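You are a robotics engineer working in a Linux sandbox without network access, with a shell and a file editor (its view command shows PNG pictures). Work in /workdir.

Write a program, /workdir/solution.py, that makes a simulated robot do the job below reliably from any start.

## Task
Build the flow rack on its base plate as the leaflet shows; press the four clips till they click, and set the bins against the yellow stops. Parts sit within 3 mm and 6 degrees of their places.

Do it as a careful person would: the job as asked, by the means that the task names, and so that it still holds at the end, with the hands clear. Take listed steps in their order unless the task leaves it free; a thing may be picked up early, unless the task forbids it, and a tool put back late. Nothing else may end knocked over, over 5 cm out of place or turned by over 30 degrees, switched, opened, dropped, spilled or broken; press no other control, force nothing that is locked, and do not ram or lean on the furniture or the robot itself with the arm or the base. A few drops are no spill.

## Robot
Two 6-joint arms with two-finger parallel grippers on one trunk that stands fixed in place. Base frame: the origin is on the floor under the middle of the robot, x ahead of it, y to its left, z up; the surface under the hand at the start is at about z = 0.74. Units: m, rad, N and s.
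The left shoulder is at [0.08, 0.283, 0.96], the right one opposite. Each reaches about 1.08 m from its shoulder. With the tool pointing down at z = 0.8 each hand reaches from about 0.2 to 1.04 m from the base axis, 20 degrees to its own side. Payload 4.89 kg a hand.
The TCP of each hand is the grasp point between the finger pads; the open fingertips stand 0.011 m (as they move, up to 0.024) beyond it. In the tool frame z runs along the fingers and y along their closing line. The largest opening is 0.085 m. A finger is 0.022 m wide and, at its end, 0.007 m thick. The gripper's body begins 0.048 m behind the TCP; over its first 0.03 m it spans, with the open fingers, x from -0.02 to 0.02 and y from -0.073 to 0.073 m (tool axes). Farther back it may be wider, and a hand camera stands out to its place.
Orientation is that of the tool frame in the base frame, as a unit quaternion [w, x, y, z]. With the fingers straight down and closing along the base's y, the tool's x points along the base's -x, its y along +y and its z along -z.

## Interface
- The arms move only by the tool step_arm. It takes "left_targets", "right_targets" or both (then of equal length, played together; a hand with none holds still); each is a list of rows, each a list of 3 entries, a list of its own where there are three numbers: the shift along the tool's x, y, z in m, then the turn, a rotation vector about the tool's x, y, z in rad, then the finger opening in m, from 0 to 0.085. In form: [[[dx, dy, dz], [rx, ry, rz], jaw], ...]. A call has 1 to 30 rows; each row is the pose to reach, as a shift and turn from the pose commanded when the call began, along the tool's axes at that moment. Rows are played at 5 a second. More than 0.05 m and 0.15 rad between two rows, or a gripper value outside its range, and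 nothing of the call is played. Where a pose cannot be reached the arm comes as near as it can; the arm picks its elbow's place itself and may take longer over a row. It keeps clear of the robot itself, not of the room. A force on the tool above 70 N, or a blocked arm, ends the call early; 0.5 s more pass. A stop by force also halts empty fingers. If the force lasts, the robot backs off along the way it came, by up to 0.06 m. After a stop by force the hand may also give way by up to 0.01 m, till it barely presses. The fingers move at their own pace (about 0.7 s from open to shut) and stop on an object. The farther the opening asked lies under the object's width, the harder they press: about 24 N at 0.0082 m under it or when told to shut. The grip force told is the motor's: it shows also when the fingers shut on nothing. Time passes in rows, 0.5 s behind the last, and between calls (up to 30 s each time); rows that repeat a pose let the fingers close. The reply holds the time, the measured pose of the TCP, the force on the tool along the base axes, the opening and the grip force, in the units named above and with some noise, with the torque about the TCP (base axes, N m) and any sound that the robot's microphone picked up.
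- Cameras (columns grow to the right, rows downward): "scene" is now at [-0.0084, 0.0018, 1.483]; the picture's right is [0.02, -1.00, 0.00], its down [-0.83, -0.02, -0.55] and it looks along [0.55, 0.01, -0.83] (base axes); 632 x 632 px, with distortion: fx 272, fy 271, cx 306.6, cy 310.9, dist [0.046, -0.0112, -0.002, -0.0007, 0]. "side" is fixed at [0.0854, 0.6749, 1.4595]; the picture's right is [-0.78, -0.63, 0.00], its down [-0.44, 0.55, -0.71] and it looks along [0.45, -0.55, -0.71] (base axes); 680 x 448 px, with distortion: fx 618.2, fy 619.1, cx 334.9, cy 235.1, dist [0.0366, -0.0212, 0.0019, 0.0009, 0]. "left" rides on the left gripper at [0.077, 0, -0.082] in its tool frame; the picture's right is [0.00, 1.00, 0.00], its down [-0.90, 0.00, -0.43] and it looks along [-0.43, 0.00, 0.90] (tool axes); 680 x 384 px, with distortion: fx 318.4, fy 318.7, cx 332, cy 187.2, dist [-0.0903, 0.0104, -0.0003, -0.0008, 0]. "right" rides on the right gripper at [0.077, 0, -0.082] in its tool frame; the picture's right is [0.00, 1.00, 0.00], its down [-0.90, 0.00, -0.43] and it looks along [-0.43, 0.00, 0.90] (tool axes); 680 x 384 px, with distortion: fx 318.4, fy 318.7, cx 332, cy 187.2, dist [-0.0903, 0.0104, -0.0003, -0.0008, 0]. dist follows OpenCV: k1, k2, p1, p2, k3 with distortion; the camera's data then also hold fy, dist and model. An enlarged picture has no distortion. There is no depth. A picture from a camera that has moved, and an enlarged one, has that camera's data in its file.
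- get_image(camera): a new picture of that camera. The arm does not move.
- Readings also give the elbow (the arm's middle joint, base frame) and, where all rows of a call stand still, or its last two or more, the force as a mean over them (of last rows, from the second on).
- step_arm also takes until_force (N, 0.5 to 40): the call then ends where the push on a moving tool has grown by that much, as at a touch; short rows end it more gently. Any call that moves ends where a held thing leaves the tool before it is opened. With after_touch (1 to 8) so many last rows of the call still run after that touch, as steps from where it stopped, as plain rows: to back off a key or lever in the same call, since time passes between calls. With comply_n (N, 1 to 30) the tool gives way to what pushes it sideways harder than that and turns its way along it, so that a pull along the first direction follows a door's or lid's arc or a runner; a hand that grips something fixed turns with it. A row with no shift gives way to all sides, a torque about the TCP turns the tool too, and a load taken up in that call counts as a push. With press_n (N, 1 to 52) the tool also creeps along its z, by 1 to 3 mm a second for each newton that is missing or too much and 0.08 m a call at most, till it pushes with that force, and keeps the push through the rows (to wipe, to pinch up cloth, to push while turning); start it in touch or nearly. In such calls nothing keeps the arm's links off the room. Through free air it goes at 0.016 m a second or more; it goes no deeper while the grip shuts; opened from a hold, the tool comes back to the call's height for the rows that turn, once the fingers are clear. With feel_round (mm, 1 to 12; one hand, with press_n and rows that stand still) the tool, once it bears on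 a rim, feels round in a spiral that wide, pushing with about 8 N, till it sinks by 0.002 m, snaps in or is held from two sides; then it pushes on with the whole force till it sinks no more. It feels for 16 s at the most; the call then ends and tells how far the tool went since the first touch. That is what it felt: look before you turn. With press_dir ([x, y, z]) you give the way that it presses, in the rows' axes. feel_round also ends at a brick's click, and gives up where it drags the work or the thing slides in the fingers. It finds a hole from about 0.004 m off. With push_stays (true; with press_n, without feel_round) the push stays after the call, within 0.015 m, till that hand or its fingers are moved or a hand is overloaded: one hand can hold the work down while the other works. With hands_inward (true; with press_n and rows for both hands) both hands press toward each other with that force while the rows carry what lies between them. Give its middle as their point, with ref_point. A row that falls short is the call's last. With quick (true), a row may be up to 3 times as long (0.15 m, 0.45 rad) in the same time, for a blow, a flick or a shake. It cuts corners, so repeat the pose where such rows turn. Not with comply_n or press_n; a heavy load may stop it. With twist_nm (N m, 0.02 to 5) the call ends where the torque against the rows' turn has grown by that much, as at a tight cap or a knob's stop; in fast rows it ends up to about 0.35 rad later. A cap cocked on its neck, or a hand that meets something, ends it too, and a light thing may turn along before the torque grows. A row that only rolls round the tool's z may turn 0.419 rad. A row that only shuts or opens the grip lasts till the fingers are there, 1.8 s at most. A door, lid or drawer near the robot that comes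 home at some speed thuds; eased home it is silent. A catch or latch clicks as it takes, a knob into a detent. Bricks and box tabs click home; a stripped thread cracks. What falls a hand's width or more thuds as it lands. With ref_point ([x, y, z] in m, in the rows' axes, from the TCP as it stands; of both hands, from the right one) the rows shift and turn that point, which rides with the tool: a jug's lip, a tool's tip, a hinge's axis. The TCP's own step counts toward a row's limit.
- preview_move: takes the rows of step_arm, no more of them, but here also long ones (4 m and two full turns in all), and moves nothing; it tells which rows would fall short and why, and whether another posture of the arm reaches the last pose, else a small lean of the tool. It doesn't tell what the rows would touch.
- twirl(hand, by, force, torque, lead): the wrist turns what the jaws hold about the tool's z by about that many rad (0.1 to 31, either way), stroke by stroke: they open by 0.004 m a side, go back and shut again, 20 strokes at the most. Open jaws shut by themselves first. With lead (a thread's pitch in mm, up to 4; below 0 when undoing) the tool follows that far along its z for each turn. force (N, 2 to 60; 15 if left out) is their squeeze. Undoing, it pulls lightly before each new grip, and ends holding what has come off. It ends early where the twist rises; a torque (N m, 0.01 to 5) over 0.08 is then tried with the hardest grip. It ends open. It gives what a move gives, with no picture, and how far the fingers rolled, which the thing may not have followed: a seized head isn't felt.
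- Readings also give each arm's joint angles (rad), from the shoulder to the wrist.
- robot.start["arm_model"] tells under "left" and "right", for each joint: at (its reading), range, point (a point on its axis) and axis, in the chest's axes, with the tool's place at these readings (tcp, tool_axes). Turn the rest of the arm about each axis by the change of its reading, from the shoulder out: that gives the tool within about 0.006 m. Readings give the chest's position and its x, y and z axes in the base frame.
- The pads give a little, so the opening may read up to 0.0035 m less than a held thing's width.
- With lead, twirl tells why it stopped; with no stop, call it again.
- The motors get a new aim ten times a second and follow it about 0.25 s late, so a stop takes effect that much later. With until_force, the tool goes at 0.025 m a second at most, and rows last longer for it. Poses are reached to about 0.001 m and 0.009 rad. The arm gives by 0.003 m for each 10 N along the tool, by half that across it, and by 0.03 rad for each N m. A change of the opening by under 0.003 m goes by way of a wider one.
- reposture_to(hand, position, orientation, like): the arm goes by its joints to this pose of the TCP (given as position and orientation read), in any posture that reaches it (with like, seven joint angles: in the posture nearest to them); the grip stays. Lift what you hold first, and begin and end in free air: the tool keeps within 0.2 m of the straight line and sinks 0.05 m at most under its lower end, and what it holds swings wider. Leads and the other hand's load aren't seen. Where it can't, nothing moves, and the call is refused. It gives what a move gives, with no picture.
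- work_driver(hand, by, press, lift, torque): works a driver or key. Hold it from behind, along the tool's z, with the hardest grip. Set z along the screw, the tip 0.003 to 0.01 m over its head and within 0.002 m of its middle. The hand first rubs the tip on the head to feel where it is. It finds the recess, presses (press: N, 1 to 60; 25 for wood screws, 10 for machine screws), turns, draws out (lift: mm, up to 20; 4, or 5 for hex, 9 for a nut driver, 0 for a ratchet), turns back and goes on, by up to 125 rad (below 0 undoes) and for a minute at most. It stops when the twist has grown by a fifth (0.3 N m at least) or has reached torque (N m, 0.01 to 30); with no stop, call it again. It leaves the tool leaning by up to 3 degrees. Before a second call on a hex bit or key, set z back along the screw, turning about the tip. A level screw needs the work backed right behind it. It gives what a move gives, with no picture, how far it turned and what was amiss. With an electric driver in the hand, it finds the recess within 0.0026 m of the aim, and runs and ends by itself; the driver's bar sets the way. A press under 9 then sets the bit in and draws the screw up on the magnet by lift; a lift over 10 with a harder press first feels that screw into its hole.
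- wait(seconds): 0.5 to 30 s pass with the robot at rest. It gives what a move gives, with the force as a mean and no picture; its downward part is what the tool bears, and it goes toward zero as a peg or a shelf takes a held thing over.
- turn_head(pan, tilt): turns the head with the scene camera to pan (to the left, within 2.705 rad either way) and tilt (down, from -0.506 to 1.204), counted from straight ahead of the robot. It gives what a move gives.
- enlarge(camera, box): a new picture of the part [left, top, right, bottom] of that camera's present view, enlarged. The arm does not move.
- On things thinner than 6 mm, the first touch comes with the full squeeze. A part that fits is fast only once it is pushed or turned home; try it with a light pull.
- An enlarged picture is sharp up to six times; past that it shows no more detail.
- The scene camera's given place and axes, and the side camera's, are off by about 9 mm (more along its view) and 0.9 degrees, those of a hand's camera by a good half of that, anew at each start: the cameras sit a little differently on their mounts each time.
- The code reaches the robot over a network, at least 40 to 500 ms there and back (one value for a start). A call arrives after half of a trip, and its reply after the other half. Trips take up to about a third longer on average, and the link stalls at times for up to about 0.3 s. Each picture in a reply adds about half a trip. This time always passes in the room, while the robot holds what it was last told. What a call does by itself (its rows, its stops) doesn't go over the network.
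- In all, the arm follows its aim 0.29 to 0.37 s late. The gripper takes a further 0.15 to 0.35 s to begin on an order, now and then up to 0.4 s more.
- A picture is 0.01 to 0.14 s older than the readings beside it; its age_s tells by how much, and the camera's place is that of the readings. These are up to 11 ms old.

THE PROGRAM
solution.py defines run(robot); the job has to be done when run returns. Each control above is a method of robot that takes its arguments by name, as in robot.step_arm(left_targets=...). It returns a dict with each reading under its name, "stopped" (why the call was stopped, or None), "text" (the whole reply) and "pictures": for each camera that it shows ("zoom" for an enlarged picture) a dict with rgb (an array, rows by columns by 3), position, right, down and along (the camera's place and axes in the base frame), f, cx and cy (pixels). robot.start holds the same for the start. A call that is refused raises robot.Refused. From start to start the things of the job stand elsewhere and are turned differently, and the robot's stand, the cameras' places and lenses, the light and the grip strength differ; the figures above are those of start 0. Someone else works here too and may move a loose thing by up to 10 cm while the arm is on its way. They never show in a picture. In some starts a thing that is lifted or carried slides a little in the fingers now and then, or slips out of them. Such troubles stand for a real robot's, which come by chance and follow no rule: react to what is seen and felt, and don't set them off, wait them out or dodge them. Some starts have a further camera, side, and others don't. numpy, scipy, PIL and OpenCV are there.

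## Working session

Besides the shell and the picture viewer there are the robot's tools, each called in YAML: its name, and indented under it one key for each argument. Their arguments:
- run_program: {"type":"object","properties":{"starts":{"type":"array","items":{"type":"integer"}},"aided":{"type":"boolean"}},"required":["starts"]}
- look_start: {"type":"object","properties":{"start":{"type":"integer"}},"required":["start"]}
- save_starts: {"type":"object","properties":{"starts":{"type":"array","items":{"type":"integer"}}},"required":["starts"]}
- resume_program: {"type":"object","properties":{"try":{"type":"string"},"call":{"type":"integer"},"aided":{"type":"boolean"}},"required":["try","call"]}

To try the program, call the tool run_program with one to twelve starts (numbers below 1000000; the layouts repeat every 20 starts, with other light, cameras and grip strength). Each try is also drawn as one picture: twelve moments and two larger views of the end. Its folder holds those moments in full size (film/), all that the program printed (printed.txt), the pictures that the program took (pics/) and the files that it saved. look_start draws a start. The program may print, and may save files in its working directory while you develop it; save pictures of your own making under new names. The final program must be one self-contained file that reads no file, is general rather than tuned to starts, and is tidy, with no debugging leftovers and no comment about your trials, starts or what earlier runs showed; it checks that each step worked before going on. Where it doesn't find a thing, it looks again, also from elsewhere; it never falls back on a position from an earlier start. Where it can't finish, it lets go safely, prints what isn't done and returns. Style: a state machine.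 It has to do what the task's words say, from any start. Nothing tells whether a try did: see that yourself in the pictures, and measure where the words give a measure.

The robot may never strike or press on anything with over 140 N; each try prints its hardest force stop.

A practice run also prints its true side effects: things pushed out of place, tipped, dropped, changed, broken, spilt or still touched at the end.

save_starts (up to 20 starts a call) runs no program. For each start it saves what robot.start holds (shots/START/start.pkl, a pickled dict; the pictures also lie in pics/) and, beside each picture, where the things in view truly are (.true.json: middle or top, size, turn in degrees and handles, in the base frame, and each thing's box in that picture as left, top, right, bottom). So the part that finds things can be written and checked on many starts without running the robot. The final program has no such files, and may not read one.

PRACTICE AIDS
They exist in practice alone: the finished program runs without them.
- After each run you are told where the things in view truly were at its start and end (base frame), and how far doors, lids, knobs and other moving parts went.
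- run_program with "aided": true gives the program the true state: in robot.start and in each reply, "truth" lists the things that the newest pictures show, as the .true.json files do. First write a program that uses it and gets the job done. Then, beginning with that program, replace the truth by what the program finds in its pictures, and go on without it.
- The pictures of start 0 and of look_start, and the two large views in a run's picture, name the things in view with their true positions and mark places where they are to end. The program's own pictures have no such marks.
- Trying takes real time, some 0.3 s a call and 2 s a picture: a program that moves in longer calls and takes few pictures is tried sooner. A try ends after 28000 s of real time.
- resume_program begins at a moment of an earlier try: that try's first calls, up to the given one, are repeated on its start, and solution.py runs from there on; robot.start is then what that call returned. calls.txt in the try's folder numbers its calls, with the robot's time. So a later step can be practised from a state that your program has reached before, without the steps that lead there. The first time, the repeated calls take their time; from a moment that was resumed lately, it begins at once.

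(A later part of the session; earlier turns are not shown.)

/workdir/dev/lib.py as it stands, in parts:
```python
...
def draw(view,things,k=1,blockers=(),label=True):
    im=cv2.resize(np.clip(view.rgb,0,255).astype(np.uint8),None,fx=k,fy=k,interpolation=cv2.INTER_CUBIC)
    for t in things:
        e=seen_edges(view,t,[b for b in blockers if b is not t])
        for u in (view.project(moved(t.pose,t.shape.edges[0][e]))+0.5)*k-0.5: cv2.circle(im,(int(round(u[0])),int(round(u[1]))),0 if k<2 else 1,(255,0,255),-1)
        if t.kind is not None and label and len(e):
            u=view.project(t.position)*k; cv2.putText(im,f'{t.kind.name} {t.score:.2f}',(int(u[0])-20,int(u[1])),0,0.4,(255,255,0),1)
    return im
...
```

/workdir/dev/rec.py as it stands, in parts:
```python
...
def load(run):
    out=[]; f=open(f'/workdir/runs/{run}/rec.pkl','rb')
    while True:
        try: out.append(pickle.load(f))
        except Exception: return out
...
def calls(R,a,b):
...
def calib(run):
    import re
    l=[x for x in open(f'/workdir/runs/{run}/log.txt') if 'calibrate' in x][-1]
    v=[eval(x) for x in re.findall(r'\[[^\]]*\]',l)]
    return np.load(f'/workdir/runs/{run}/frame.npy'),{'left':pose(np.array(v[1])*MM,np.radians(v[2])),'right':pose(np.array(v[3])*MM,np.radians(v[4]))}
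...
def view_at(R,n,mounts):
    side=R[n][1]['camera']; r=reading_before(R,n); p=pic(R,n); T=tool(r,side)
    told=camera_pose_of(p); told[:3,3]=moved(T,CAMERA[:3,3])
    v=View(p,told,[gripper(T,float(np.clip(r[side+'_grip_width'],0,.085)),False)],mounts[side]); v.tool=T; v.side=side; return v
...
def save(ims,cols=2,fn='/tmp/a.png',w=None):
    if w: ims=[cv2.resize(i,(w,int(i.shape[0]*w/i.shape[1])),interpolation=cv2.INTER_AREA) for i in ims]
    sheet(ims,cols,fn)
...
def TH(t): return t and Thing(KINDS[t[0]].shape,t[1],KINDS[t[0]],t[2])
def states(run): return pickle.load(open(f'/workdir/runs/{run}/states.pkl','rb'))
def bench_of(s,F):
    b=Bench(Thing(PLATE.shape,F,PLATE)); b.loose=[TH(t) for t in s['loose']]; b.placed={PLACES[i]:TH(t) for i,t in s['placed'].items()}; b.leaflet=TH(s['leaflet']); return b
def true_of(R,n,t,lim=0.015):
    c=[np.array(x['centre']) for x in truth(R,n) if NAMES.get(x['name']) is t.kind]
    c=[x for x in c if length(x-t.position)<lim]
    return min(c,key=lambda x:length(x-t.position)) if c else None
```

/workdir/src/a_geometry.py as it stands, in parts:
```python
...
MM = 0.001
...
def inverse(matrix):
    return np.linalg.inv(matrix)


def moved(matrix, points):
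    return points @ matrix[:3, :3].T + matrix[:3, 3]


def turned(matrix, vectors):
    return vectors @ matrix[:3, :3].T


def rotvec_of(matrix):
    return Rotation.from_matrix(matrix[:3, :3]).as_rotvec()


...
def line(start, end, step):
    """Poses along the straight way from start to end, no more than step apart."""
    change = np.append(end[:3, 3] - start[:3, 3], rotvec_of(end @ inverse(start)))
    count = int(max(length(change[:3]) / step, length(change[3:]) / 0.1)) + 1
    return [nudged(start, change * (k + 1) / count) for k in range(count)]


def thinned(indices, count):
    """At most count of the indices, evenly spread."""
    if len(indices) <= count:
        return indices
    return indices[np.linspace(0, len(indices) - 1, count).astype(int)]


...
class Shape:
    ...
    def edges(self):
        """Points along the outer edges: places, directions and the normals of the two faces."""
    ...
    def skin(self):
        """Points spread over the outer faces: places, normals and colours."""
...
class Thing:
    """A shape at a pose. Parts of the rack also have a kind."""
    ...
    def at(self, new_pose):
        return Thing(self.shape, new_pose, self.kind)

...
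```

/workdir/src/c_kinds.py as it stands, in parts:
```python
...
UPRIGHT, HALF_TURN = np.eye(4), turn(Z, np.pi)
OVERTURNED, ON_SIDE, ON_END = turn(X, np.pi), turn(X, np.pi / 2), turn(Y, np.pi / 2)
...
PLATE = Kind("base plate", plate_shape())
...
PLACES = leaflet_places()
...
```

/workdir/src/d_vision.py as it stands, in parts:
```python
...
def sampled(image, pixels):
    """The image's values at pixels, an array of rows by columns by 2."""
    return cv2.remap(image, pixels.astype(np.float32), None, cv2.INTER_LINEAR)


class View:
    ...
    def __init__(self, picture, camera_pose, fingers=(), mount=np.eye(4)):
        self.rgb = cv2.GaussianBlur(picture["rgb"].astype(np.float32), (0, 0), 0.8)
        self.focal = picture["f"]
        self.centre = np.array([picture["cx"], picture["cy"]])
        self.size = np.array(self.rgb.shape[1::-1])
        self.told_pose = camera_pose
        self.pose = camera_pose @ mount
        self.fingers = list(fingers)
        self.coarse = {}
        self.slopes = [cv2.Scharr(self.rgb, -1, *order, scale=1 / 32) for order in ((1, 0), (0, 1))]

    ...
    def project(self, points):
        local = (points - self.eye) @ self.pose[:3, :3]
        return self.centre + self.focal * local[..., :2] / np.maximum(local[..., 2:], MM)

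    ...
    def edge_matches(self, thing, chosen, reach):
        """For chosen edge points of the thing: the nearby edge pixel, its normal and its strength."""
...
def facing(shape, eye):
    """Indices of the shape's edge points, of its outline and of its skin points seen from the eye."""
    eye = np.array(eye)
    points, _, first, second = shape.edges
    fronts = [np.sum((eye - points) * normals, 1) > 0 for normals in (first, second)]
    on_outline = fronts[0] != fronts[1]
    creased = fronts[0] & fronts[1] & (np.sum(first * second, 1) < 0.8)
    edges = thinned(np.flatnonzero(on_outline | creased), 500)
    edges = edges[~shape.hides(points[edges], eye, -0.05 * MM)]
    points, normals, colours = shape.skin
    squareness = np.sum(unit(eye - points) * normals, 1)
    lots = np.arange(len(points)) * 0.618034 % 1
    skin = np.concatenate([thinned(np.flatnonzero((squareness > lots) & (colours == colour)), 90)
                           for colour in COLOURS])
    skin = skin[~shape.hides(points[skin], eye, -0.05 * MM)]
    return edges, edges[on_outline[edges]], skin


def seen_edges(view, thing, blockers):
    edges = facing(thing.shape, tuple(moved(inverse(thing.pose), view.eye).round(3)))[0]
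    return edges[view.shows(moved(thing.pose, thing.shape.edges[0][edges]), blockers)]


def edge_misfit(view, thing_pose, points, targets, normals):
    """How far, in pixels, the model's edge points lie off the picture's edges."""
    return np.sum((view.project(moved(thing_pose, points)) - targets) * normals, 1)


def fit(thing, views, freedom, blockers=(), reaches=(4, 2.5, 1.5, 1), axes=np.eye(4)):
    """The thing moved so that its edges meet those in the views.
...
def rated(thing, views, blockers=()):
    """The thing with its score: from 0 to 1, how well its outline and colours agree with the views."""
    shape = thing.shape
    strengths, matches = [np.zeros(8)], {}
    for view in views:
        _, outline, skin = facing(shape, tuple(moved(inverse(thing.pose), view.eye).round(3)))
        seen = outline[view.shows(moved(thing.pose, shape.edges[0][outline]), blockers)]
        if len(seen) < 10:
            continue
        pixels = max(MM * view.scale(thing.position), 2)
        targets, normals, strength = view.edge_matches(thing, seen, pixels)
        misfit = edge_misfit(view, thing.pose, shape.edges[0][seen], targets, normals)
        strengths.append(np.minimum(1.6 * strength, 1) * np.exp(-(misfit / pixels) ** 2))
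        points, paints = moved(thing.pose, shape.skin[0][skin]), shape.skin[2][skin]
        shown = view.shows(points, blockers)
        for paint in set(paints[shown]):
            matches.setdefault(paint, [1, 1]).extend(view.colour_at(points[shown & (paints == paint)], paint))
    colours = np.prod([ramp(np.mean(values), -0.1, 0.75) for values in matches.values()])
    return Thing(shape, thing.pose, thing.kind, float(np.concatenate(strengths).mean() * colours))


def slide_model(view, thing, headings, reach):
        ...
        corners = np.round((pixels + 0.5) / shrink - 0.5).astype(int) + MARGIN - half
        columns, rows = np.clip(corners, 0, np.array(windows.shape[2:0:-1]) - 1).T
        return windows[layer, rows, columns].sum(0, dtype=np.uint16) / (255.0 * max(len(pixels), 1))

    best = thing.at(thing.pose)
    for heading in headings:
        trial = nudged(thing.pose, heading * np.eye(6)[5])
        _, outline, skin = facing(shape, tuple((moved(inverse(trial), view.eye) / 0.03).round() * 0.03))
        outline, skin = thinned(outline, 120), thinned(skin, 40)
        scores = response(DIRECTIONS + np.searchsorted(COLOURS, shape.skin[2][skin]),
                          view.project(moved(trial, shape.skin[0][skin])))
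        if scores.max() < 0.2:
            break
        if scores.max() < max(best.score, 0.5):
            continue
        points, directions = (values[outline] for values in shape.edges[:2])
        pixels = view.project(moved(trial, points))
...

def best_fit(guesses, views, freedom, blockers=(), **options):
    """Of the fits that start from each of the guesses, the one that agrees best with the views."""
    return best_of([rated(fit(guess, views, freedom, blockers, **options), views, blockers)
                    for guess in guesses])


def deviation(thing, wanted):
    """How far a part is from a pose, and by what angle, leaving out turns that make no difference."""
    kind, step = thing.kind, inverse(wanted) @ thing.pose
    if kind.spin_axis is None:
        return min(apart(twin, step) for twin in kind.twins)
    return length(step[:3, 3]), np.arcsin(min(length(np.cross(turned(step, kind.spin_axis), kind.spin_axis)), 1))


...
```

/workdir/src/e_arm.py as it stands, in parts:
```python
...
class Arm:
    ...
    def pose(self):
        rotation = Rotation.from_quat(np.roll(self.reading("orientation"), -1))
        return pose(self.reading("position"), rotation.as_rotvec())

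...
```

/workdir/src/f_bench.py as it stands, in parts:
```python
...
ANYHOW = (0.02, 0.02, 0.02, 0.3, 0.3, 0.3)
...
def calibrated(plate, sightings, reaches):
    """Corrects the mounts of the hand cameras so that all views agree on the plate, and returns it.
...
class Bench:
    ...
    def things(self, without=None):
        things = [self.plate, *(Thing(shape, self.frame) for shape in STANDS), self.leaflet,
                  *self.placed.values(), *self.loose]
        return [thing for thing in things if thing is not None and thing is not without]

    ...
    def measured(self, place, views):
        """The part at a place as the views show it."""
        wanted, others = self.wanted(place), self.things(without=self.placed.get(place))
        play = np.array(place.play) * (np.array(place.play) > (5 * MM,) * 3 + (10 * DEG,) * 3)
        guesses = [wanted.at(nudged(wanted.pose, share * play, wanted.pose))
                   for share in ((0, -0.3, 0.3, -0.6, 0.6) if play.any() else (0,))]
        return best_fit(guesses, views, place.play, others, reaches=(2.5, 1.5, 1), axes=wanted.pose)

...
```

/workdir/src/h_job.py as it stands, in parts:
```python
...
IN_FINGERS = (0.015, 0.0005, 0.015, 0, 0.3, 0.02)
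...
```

```bash
cd /workdir; sed -i 's/self.centre = np.array(\[picture\["cx"\], picture\["cy"\]\])/self.centre = np.array([picture["cx"], picture["cy"]]) - 0.5/' src/d_vision.py; cd dev; cat >> rec.py <<'EOF'
def recal(run,R,S):
    F,M0=calib(run)
    if not run.startswith('008'): return F,M0
    class A: pass
    arms={s:A() for s in M0}
    for s in M0: arms[s].mount=M0[s]
    a,b=[(a['n'],b['n']) for nm,a,b in S if nm=='calibrate'][0]
    V=[view_at(R,n,M0) for n in range(a+1,b+1) if R[n][0]=='enlarge']
    return calibrated(Thing(PLATE.shape,F,PLATE),[(arms[v.side],v,F) for v in V],(1,0.7)).pose,{s:arms[s].mount for s in arms}
EOF
python3 - <<'EOF'
from rec import *
run='008_start8'; R=load(run); S=states(run); F,M=recal(run,R,S); ims=[]
for name,a,b in S:
    if name=='align' and b['n'] in (63,114,353,236):
        v=view_at(R,b['n'],M); l=TH(a['load']); l=rated(l.at(b['tool']@l.pose),[v]); ims.append(draw(v,[l]))
    if name=='verify' and a['n'] in (87,119):
        v=view_at(R,a['n']+1,M); B=bench_of(a,F); t=B.measured(PLACES[a['place']],[v]); ims.append(draw(v,[t],blockers=B.things()))
save(ims,2)
EOF
```

```text
(no output)
```

View /tmp/a.png

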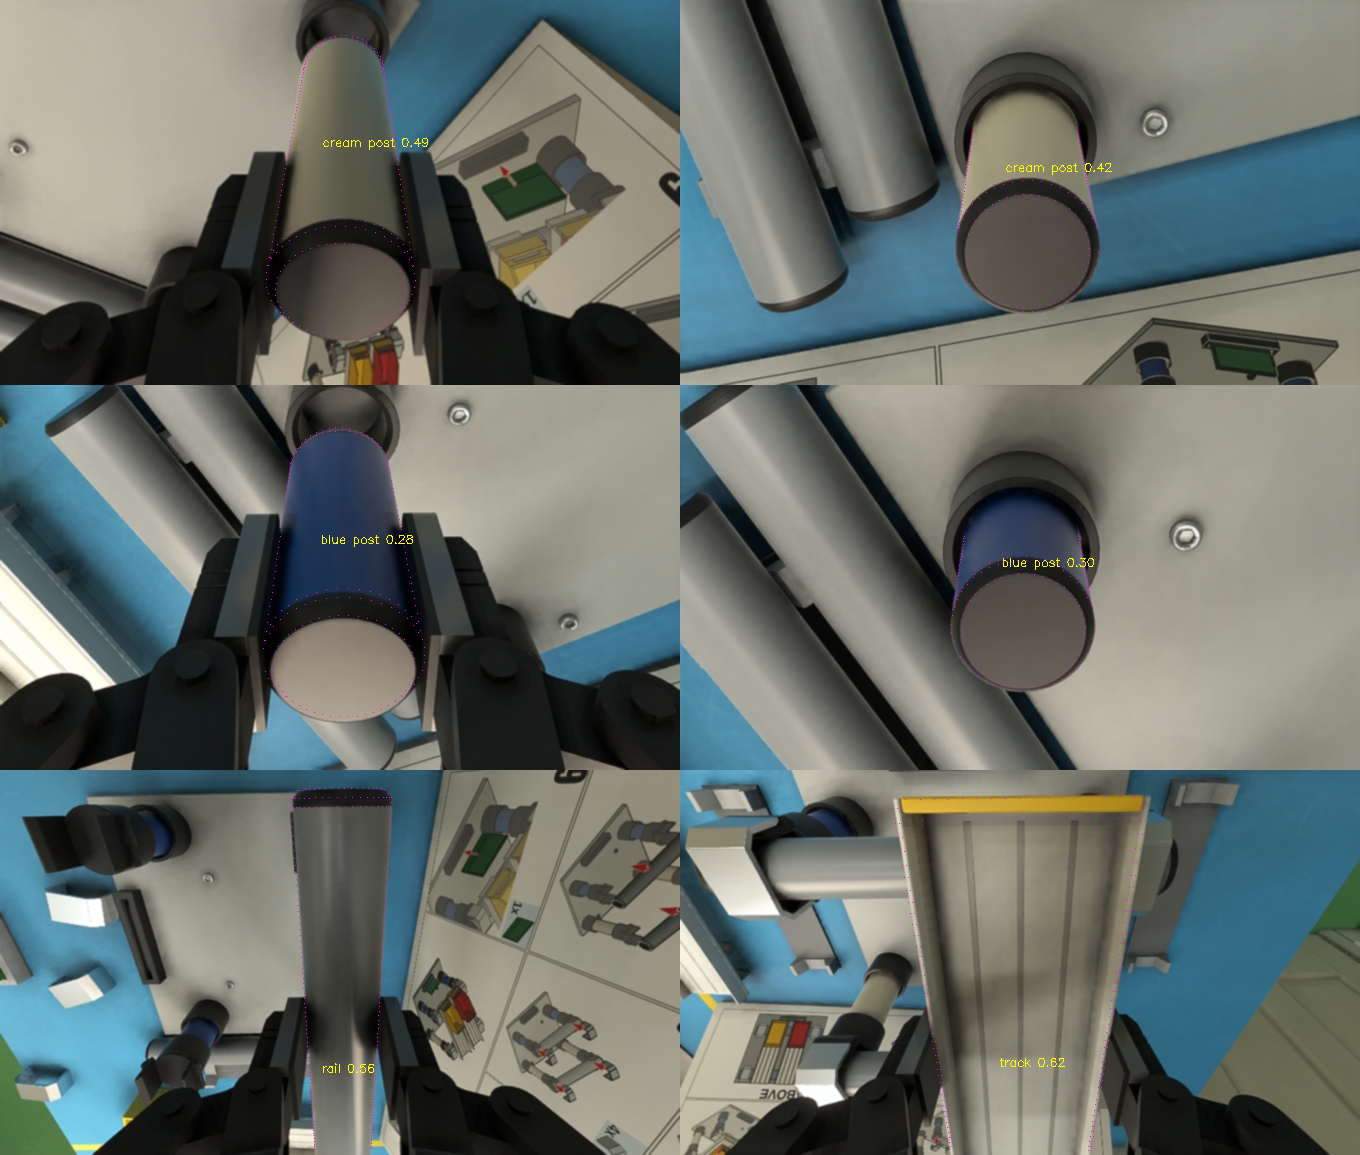

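```bash
cd /workdir/dev; python3 - <<'EOF'
from rec import *
run='008_start3'; R=load(run); S=states(run); F,M=recal(run,R,S); ims=[]
sg=[TH(t) for nm,a,b in S if nm=='search' and a['n']==546 for t in b['loose'] if t[0]=='sign'][0]
V=[view_at(R,n,M) for n in (551,554)]
sg=fit(sg,V,ANYHOW); print(sg.pose)
yy,zz=np.meshgrid(np.arange(-35,35,.125),np.arange(23,-23,-.125))
if sg.pose[2,0]<0: sg=sg.at(sg.pose@HALF_TURN)
for v,fl in zip(V,(UPRIGHT,OVERTURNED)):
    P=np.stack([0*yy+1.5,yy,zz],-1)*MM
    im=np.clip(sampled(v.rgb,v.project(moved(sg.pose@fl,P))),0,255).astype(np.uint8)
    for k in range(-30,31,10): cv2.line(im,(280+8*k,0),(280+8*k,368),(255,0,255)); cv2.line(im,(0,184+8*k),(560,184+8*k),(255,0,255))
    ims.append(im)
save(ims,2)
EOF
```

```text
[[ 0.0174 -0.7068  0.7072  0.5534]
 [ 0.0189  0.7074  0.7066 -0.1367]
 [-0.9997  0.0011  0.0257  0.74  ]
 [ 0.      0.      0.      1.    ]]
```

View /tmp/a.png

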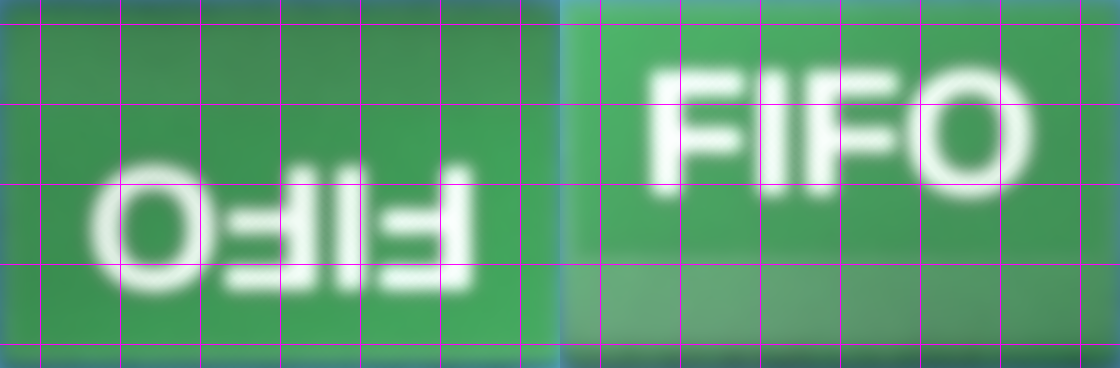

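```bash
cd /workdir/dev; python3 - <<'EOF'
from rec import *
run='008_start1'; R=load(run); S=states(run); F,M=recal(run,R,S); ims=[]
for name,a,b in S:
    if name=='align' and b['n'] in (489,569):
        v=view_at(R,b['n'],M)
        for s in (a,b):
            l=TH(s['load']); l=rated(l.at(b['tool']@l.pose),[v]); ims.append(draw(v,[l])); print(1000*turned(inverse(b['tool']),l.position-true_of(R,b['n'],l)))
calls(R,482,488)
run='008_start3'; R=load(run); S=states(run); F,M=recal(run,R,S)
for name,a,b in S:
    if name=='verify' and a['n']==570:
        V=[view_at(R,n,M) for n in (571,575,578)]; B=bench_of(a,F); pl=PLACES[a['place']]
        for vs in (V[:1],V[1:],V):
            t=B.measured(pl,vs); print(t.score,1000*moved(inverse(F),t.position))
        t=B.measured(pl,V[1:]); ims+=[draw(v,[t],blockers=B.things()) for v in V[:2]]
save(ims,2)
EOF
```

```text
[-0.1126  0.1981 -0.6568]
[-2.892   0.1035  3.8718]
[-0.4141  0.2562 -1.0106]
[-0.9071  0.7929 -1.5681]
482 t1134 l 3 rows [-2.1 -0.7 -0.7] j60  -> [708.5  66.9 992.1] F [ 0.3  0.2 -0.2] w60.6  
483 t1138 l 16 rows [ 0.5 -0.1 65.1] j60 {'until_force': 4} -> [705.2  62.3 927. ] F [0.3 0.2 0.6] w60.6  
484 t1141 l 9 rows [-0.4  0.6 34.8] j60 {'until_force': 5} -> [703.3  61.8 891.7] F [-0.2  0.5  0. ] w60.6  
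485 t1143 l 3 rows [ 0.4 -0.4 -0.5] j60 {'until_force': 5} -> [702.4  60.6 892.9] F [-1.1  0.7 -0.5] w60.6  
486 t1144 l 3 rows [-1.1 -0.2  0.6] j60 {'until_force': 5} -> [703.6  60.8 892.8] F [0.1 0.3 0. ] w60.6  
487 t1146 l 3 rows [-0.  0.  0.] j0  -> [703.6  60.8 892.8] F [-1.1 -0.2  3.2] w48.2  
488 t1149 l 7 rows [  0.6   1.3 -38.8] j0  -> [704.4  64.7 931.3] F [ 0.2 -1.1 -0.4] w48.2  
0.8509634546340188 [-62.1478 -36.9871 135.2832]
0.6863418932105779 [-62.6887 -37.5458 135.1792]
0.7004771112608813 [-62.4977 -37.376  135.2159]
```

View /tmp/a.png

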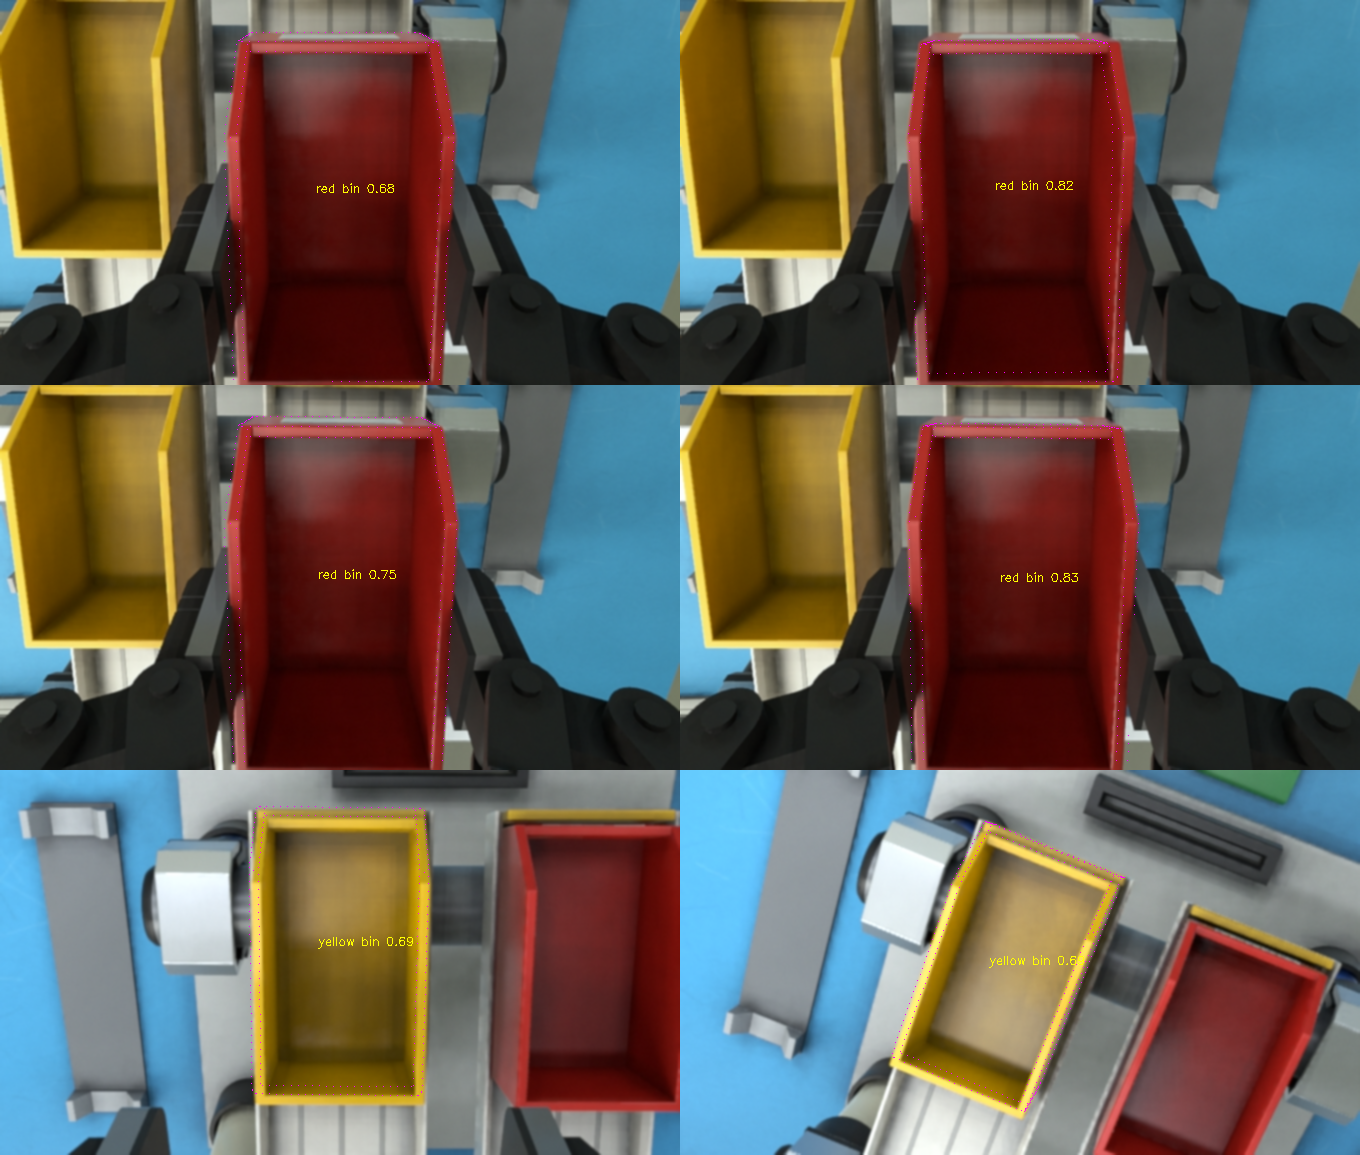

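```bash
cd /workdir; python3 - <<'EOF'
import re
s=open('src/d_vision.py').read()
old=s[s.index("def best_fit("):s.index("def deviation(")]
new='''def explained(thing, views, blockers):
    """The length of the pictures' edges that the thing accounts for, counting each edge pixel once."""
    total = 1e-9
    for view in views:
        seen, scale = seen_edges(view, thing, blockers), view.scale(thing.position)
        if len(seen) > 10:
            pixels = max(0.5 * MM * scale, 1.2)
            targets, normals, strength = view.edge_matches(thing, seen, pixels)
            points, directions = (values[seen] for values in thing.shape.edges[:2])
            strength *= np.exp(-(edge_misfit(view, thing.pose, points, targets, normals) / pixels) ** 2)
            ends = [view.project(moved(thing.pose, points + way * thing.shape.spacing * directions))
                    for way in (-0.5, 0.5)]
            strokes = targets + np.linspace(-0.5, 0.5, 25)[:, None, None] * (ends[1] - ends[0])
            canvas = np.zeros(view.size)
            np.maximum.at(canvas, tuple(np.clip(strokes.round(), 0, view.size - 1).astype(int).T),
                          strength[:, None])
            total += canvas.sum() / view.focal
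    return total


def best_fit(guesses, views, freedom, blockers=(), **options):
    """Of the fits that start from each of the guesses, the one that agrees best with the views."""
    fits = [rated(fit(guess, views, freedom, blockers, **options), views, blockers) for guess in guesses]
    if len(fits) == 1:
        return fits[0]
    return max(fits, key=lambda thing: thing.score ** 0.3 * explained(thing, views, blockers))


'''
s=s.replace(old,new)
s=s.replace("edges = thinned(np.flatnonzero(on_outline | creased), 500)","edges = np.flatnonzero(on_outline | creased)")
s=s.replace("""        points, paints = moved(thing.pose, shape.skin[0][skin]), shape.skin[2][skin]
        shown""","""        skin = without_gloss(thing.pose, shape, skin)
        points, paints = moved(thing.pose, shape.skin[0][skin]), shape.skin[2][skin]
        shown""")
s=s.replace("outline, skin = thinned(outline, 120), thinned(skin, 40)","outline, skin = thinned(outline, 120), thinned(without_gloss(trial, shape, skin), 40)")
s=s.replace('''def seen_edges(''','''def without_gloss(shape_pose, shape, skin):
    """The skin points but for black ones that face up, which may mirror the lamps."""
    _, normals, colours = shape.skin
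    return skin[(colours[skin] != "black") | (normals[skin] @ shape_pose[2, :3] < 0.95)]


def seen_edges(''')
open('src/d_vision.py','w').write(s)
EOF
cd dev; cat > t13.py <<'EOF'
# in-hand benchmark: pretend slides
from rec import *
rng=np.random.default_rng(0); D={}
def inhand(v,tool,load):
    slides = itertools.product((0, -5 * MM, 5 * MM), (0, 6 * MM, 12 * MM), (0, -0.12, 0.12))
    guesses = [load.at(tool @ pose((x, 0, z), angle * Y) @ load.pose) for x, z, angle in slides]
    return best_fit(guesses, [v], IN_FINGERS, reaches=(3, 2, 1.2, 0.7), axes=tool)
for run in sys.argv[1:]:
    R=load(run); S=states(run); F,M=recal(run,R,S); prev=None
    for name,a,b in S:
        if name=='align' and b['load'] and prev=='carry':
            v=view_at(R,b['n'],M); T=b['tool']; l=TH(a['load'])
            g=l.at(inverse(pose((rng.uniform(-5,5)*MM,0,rng.uniform(0,9)*MM),rng.uniform(-.12,.12)*Y))@l.pose)
            s=inhand(v,T,g); e=inverse(T)@s.pose
            D.setdefault(l.kind.name,[]).append([*(1000*(e-l.pose)[[0,2],3]),np.degrees(rotvec_of(e@inverse(l.pose))[1]),s.score])
        prev=name
for k,v in D.items(): print(k,' '.join('%.1f,%.1f,%.1f(%.1f)'%tuple(x) for x in v))
EOF
export OMP_NUM_THREADS=1; python3 t13.py 008_start1 008_start5 > /tmp/o1 & python3 t13.py 008_start3 008_start8 > /tmp/o2; wait; cat /tmp/o1 /tmp/o2 | sort
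```

```text
blue post 0.5,-0.8,-0.4(0.8) 1.6,-0.8,0.1(0.6) 1.1,-1.5,-0.0(0.7) 0.6,-1.3,0.0(0.6)
blue post 0.7,-1.6,-0.5(0.8) 1.3,-1.7,-0.5(0.8) 0.9,-1.4,-0.0(0.8) 0.6,-1.1,-0.4(0.8)
clip -0.2,-0.2,0.4(0.8) -0.2,0.2,-0.4(0.8) 0.7,-0.3,0.5(0.8) -0.6,1.0,-0.5(0.9) 0.6,-0.8,-0.2(0.8) 0.4,-0.6,0.7(0.8) 0.6,-0.6,0.2(0.8) -0.3,0.7,-0.9(0.8)
clip 0.3,-0.1,-0.2(0.8) 0.0,0.0,1.0(0.8) 0.7,-0.5,1.2(0.8) 0.1,-3.1,-9.4(0.7) 1.1,-0.1,0.2(0.8) 0.1,-0.1,0.8(0.7) 0.8,-0.9,1.6(0.8) 1.1,2.3,3.6(0.3) 1.5,0.1,-6.8(0.5) 2.9,0.5,-8.0(0.5) 3.7,-0.4,-0.7(0.5)
cream post 0.4,-1.5,-0.6(0.8) 0.5,-1.3,-0.8(0.8) 1.0,-1.2,-0.5(0.9) -0.0,-0.9,-0.7(0.8)
cream post 1.1,-0.6,-0.3(0.9) 0.3,-0.8,-0.2(0.9) 0.3,-1.2,-0.7(0.8) -0.4,-1.7,-0.5(0.9)
rail -0.4,-1.0,-0.4(0.8) -0.2,-1.9,-0.9(0.8) -0.1,1.0,-0.3(0.6) -0.2,-1.3,-0.7(0.8)
rail 0.4,-1.2,-1.2(0.8) -0.3,-0.8,-0.8(0.8) 0.1,-0.1,-0.2(0.9) 0.6,-1.0,-0.3(0.8)
red bin -0.3,0.6,0.0(0.9) -0.3,0.3,-0.8(0.8) -0.5,0.8,-0.8(0.9) -0.2,0.5,-0.9(0.8) -0.1,0.3,-1.0(0.8) -0.2,0.5,-0.3(0.9) 0.3,0.7,2.6(0.9) 0.2,0.6,-0.4(0.9)
red bin -1.5,-0.6,1.4(0.6) -2.7,-0.4,-0.7(0.8) -3.4,-0.1,0.5(0.8) 0.2,0.6,2.1(0.8) 0.0,0.2,-0.1(0.9)
saddle 0.1,-0.2,-0.1(0.8) 0.2,0.0,0.1(0.8) 0.6,-1.2,0.3(0.8) 0.7,-0.2,0.0(0.7) 1.0,-1.4,-0.2(0.8) 1.1,-0.5,0.5(0.8) 0.6,-0.9,0.3(0.8) 0.3,0.1,0.0(0.8)
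saddle 0.2,-0.1,-1.0(0.8) 0.2,-0.5,-0.3(0.7) 0.2,-0.3,-0.0(0.7) 0.2,-0.3,-0.4(0.7) 0.3,-0.6,-0.1(0.8) -0.4,-0.9,-0.3(0.7) 0.3,-0.4,0.1(0.8) 0.5,-0.6,-0.4(0.8)
sign -0.4,0.9,-0.6(0.9) 0.5,0.7,-0.3(0.9)
sign -0.6,0.7,-0.5(0.9) -0.5,1.1,-0.3(0.9)
track -0.1,-0.2,-0.7(0.7) 0.2,0.4,0.1(0.8) 0.1,-2.4,-2.1(0.7) -1.8,0.6,0.5(0.6) -0.2,0.1,-0.2(0.7) 0.2,0.0,-0.4(0.8)
track -0.5,-0.4,-0.8(0.7) -0.0,-0.3,-0.7(0.6) 1.3,-0.5,-0.4(0.7) 0.9,0.3,-0.0(0.7)
yellow bin -0.0,0.7,-0.2(0.9) -0.6,5.7,0.4(0.9)
yellow bin -0.7,0.5,-0.1(0.9) -2.8,0.3,-1.7(0.9) -0.9,1.0,-2.0(0.9) -2.4,-0.1,0.4(0.9) -2.7,-0.3,-0.1(0.8) -2.5,0.4,-0.0(0.9) -0.4,0.4,0.4(0.8) -2.7,-0.0,-0.3(0.8) -2.5,-0.7,-0.0(0.8) -0.3,0.3,0.6(0.9) -0.3,0.2,-0.5(0.9)
```

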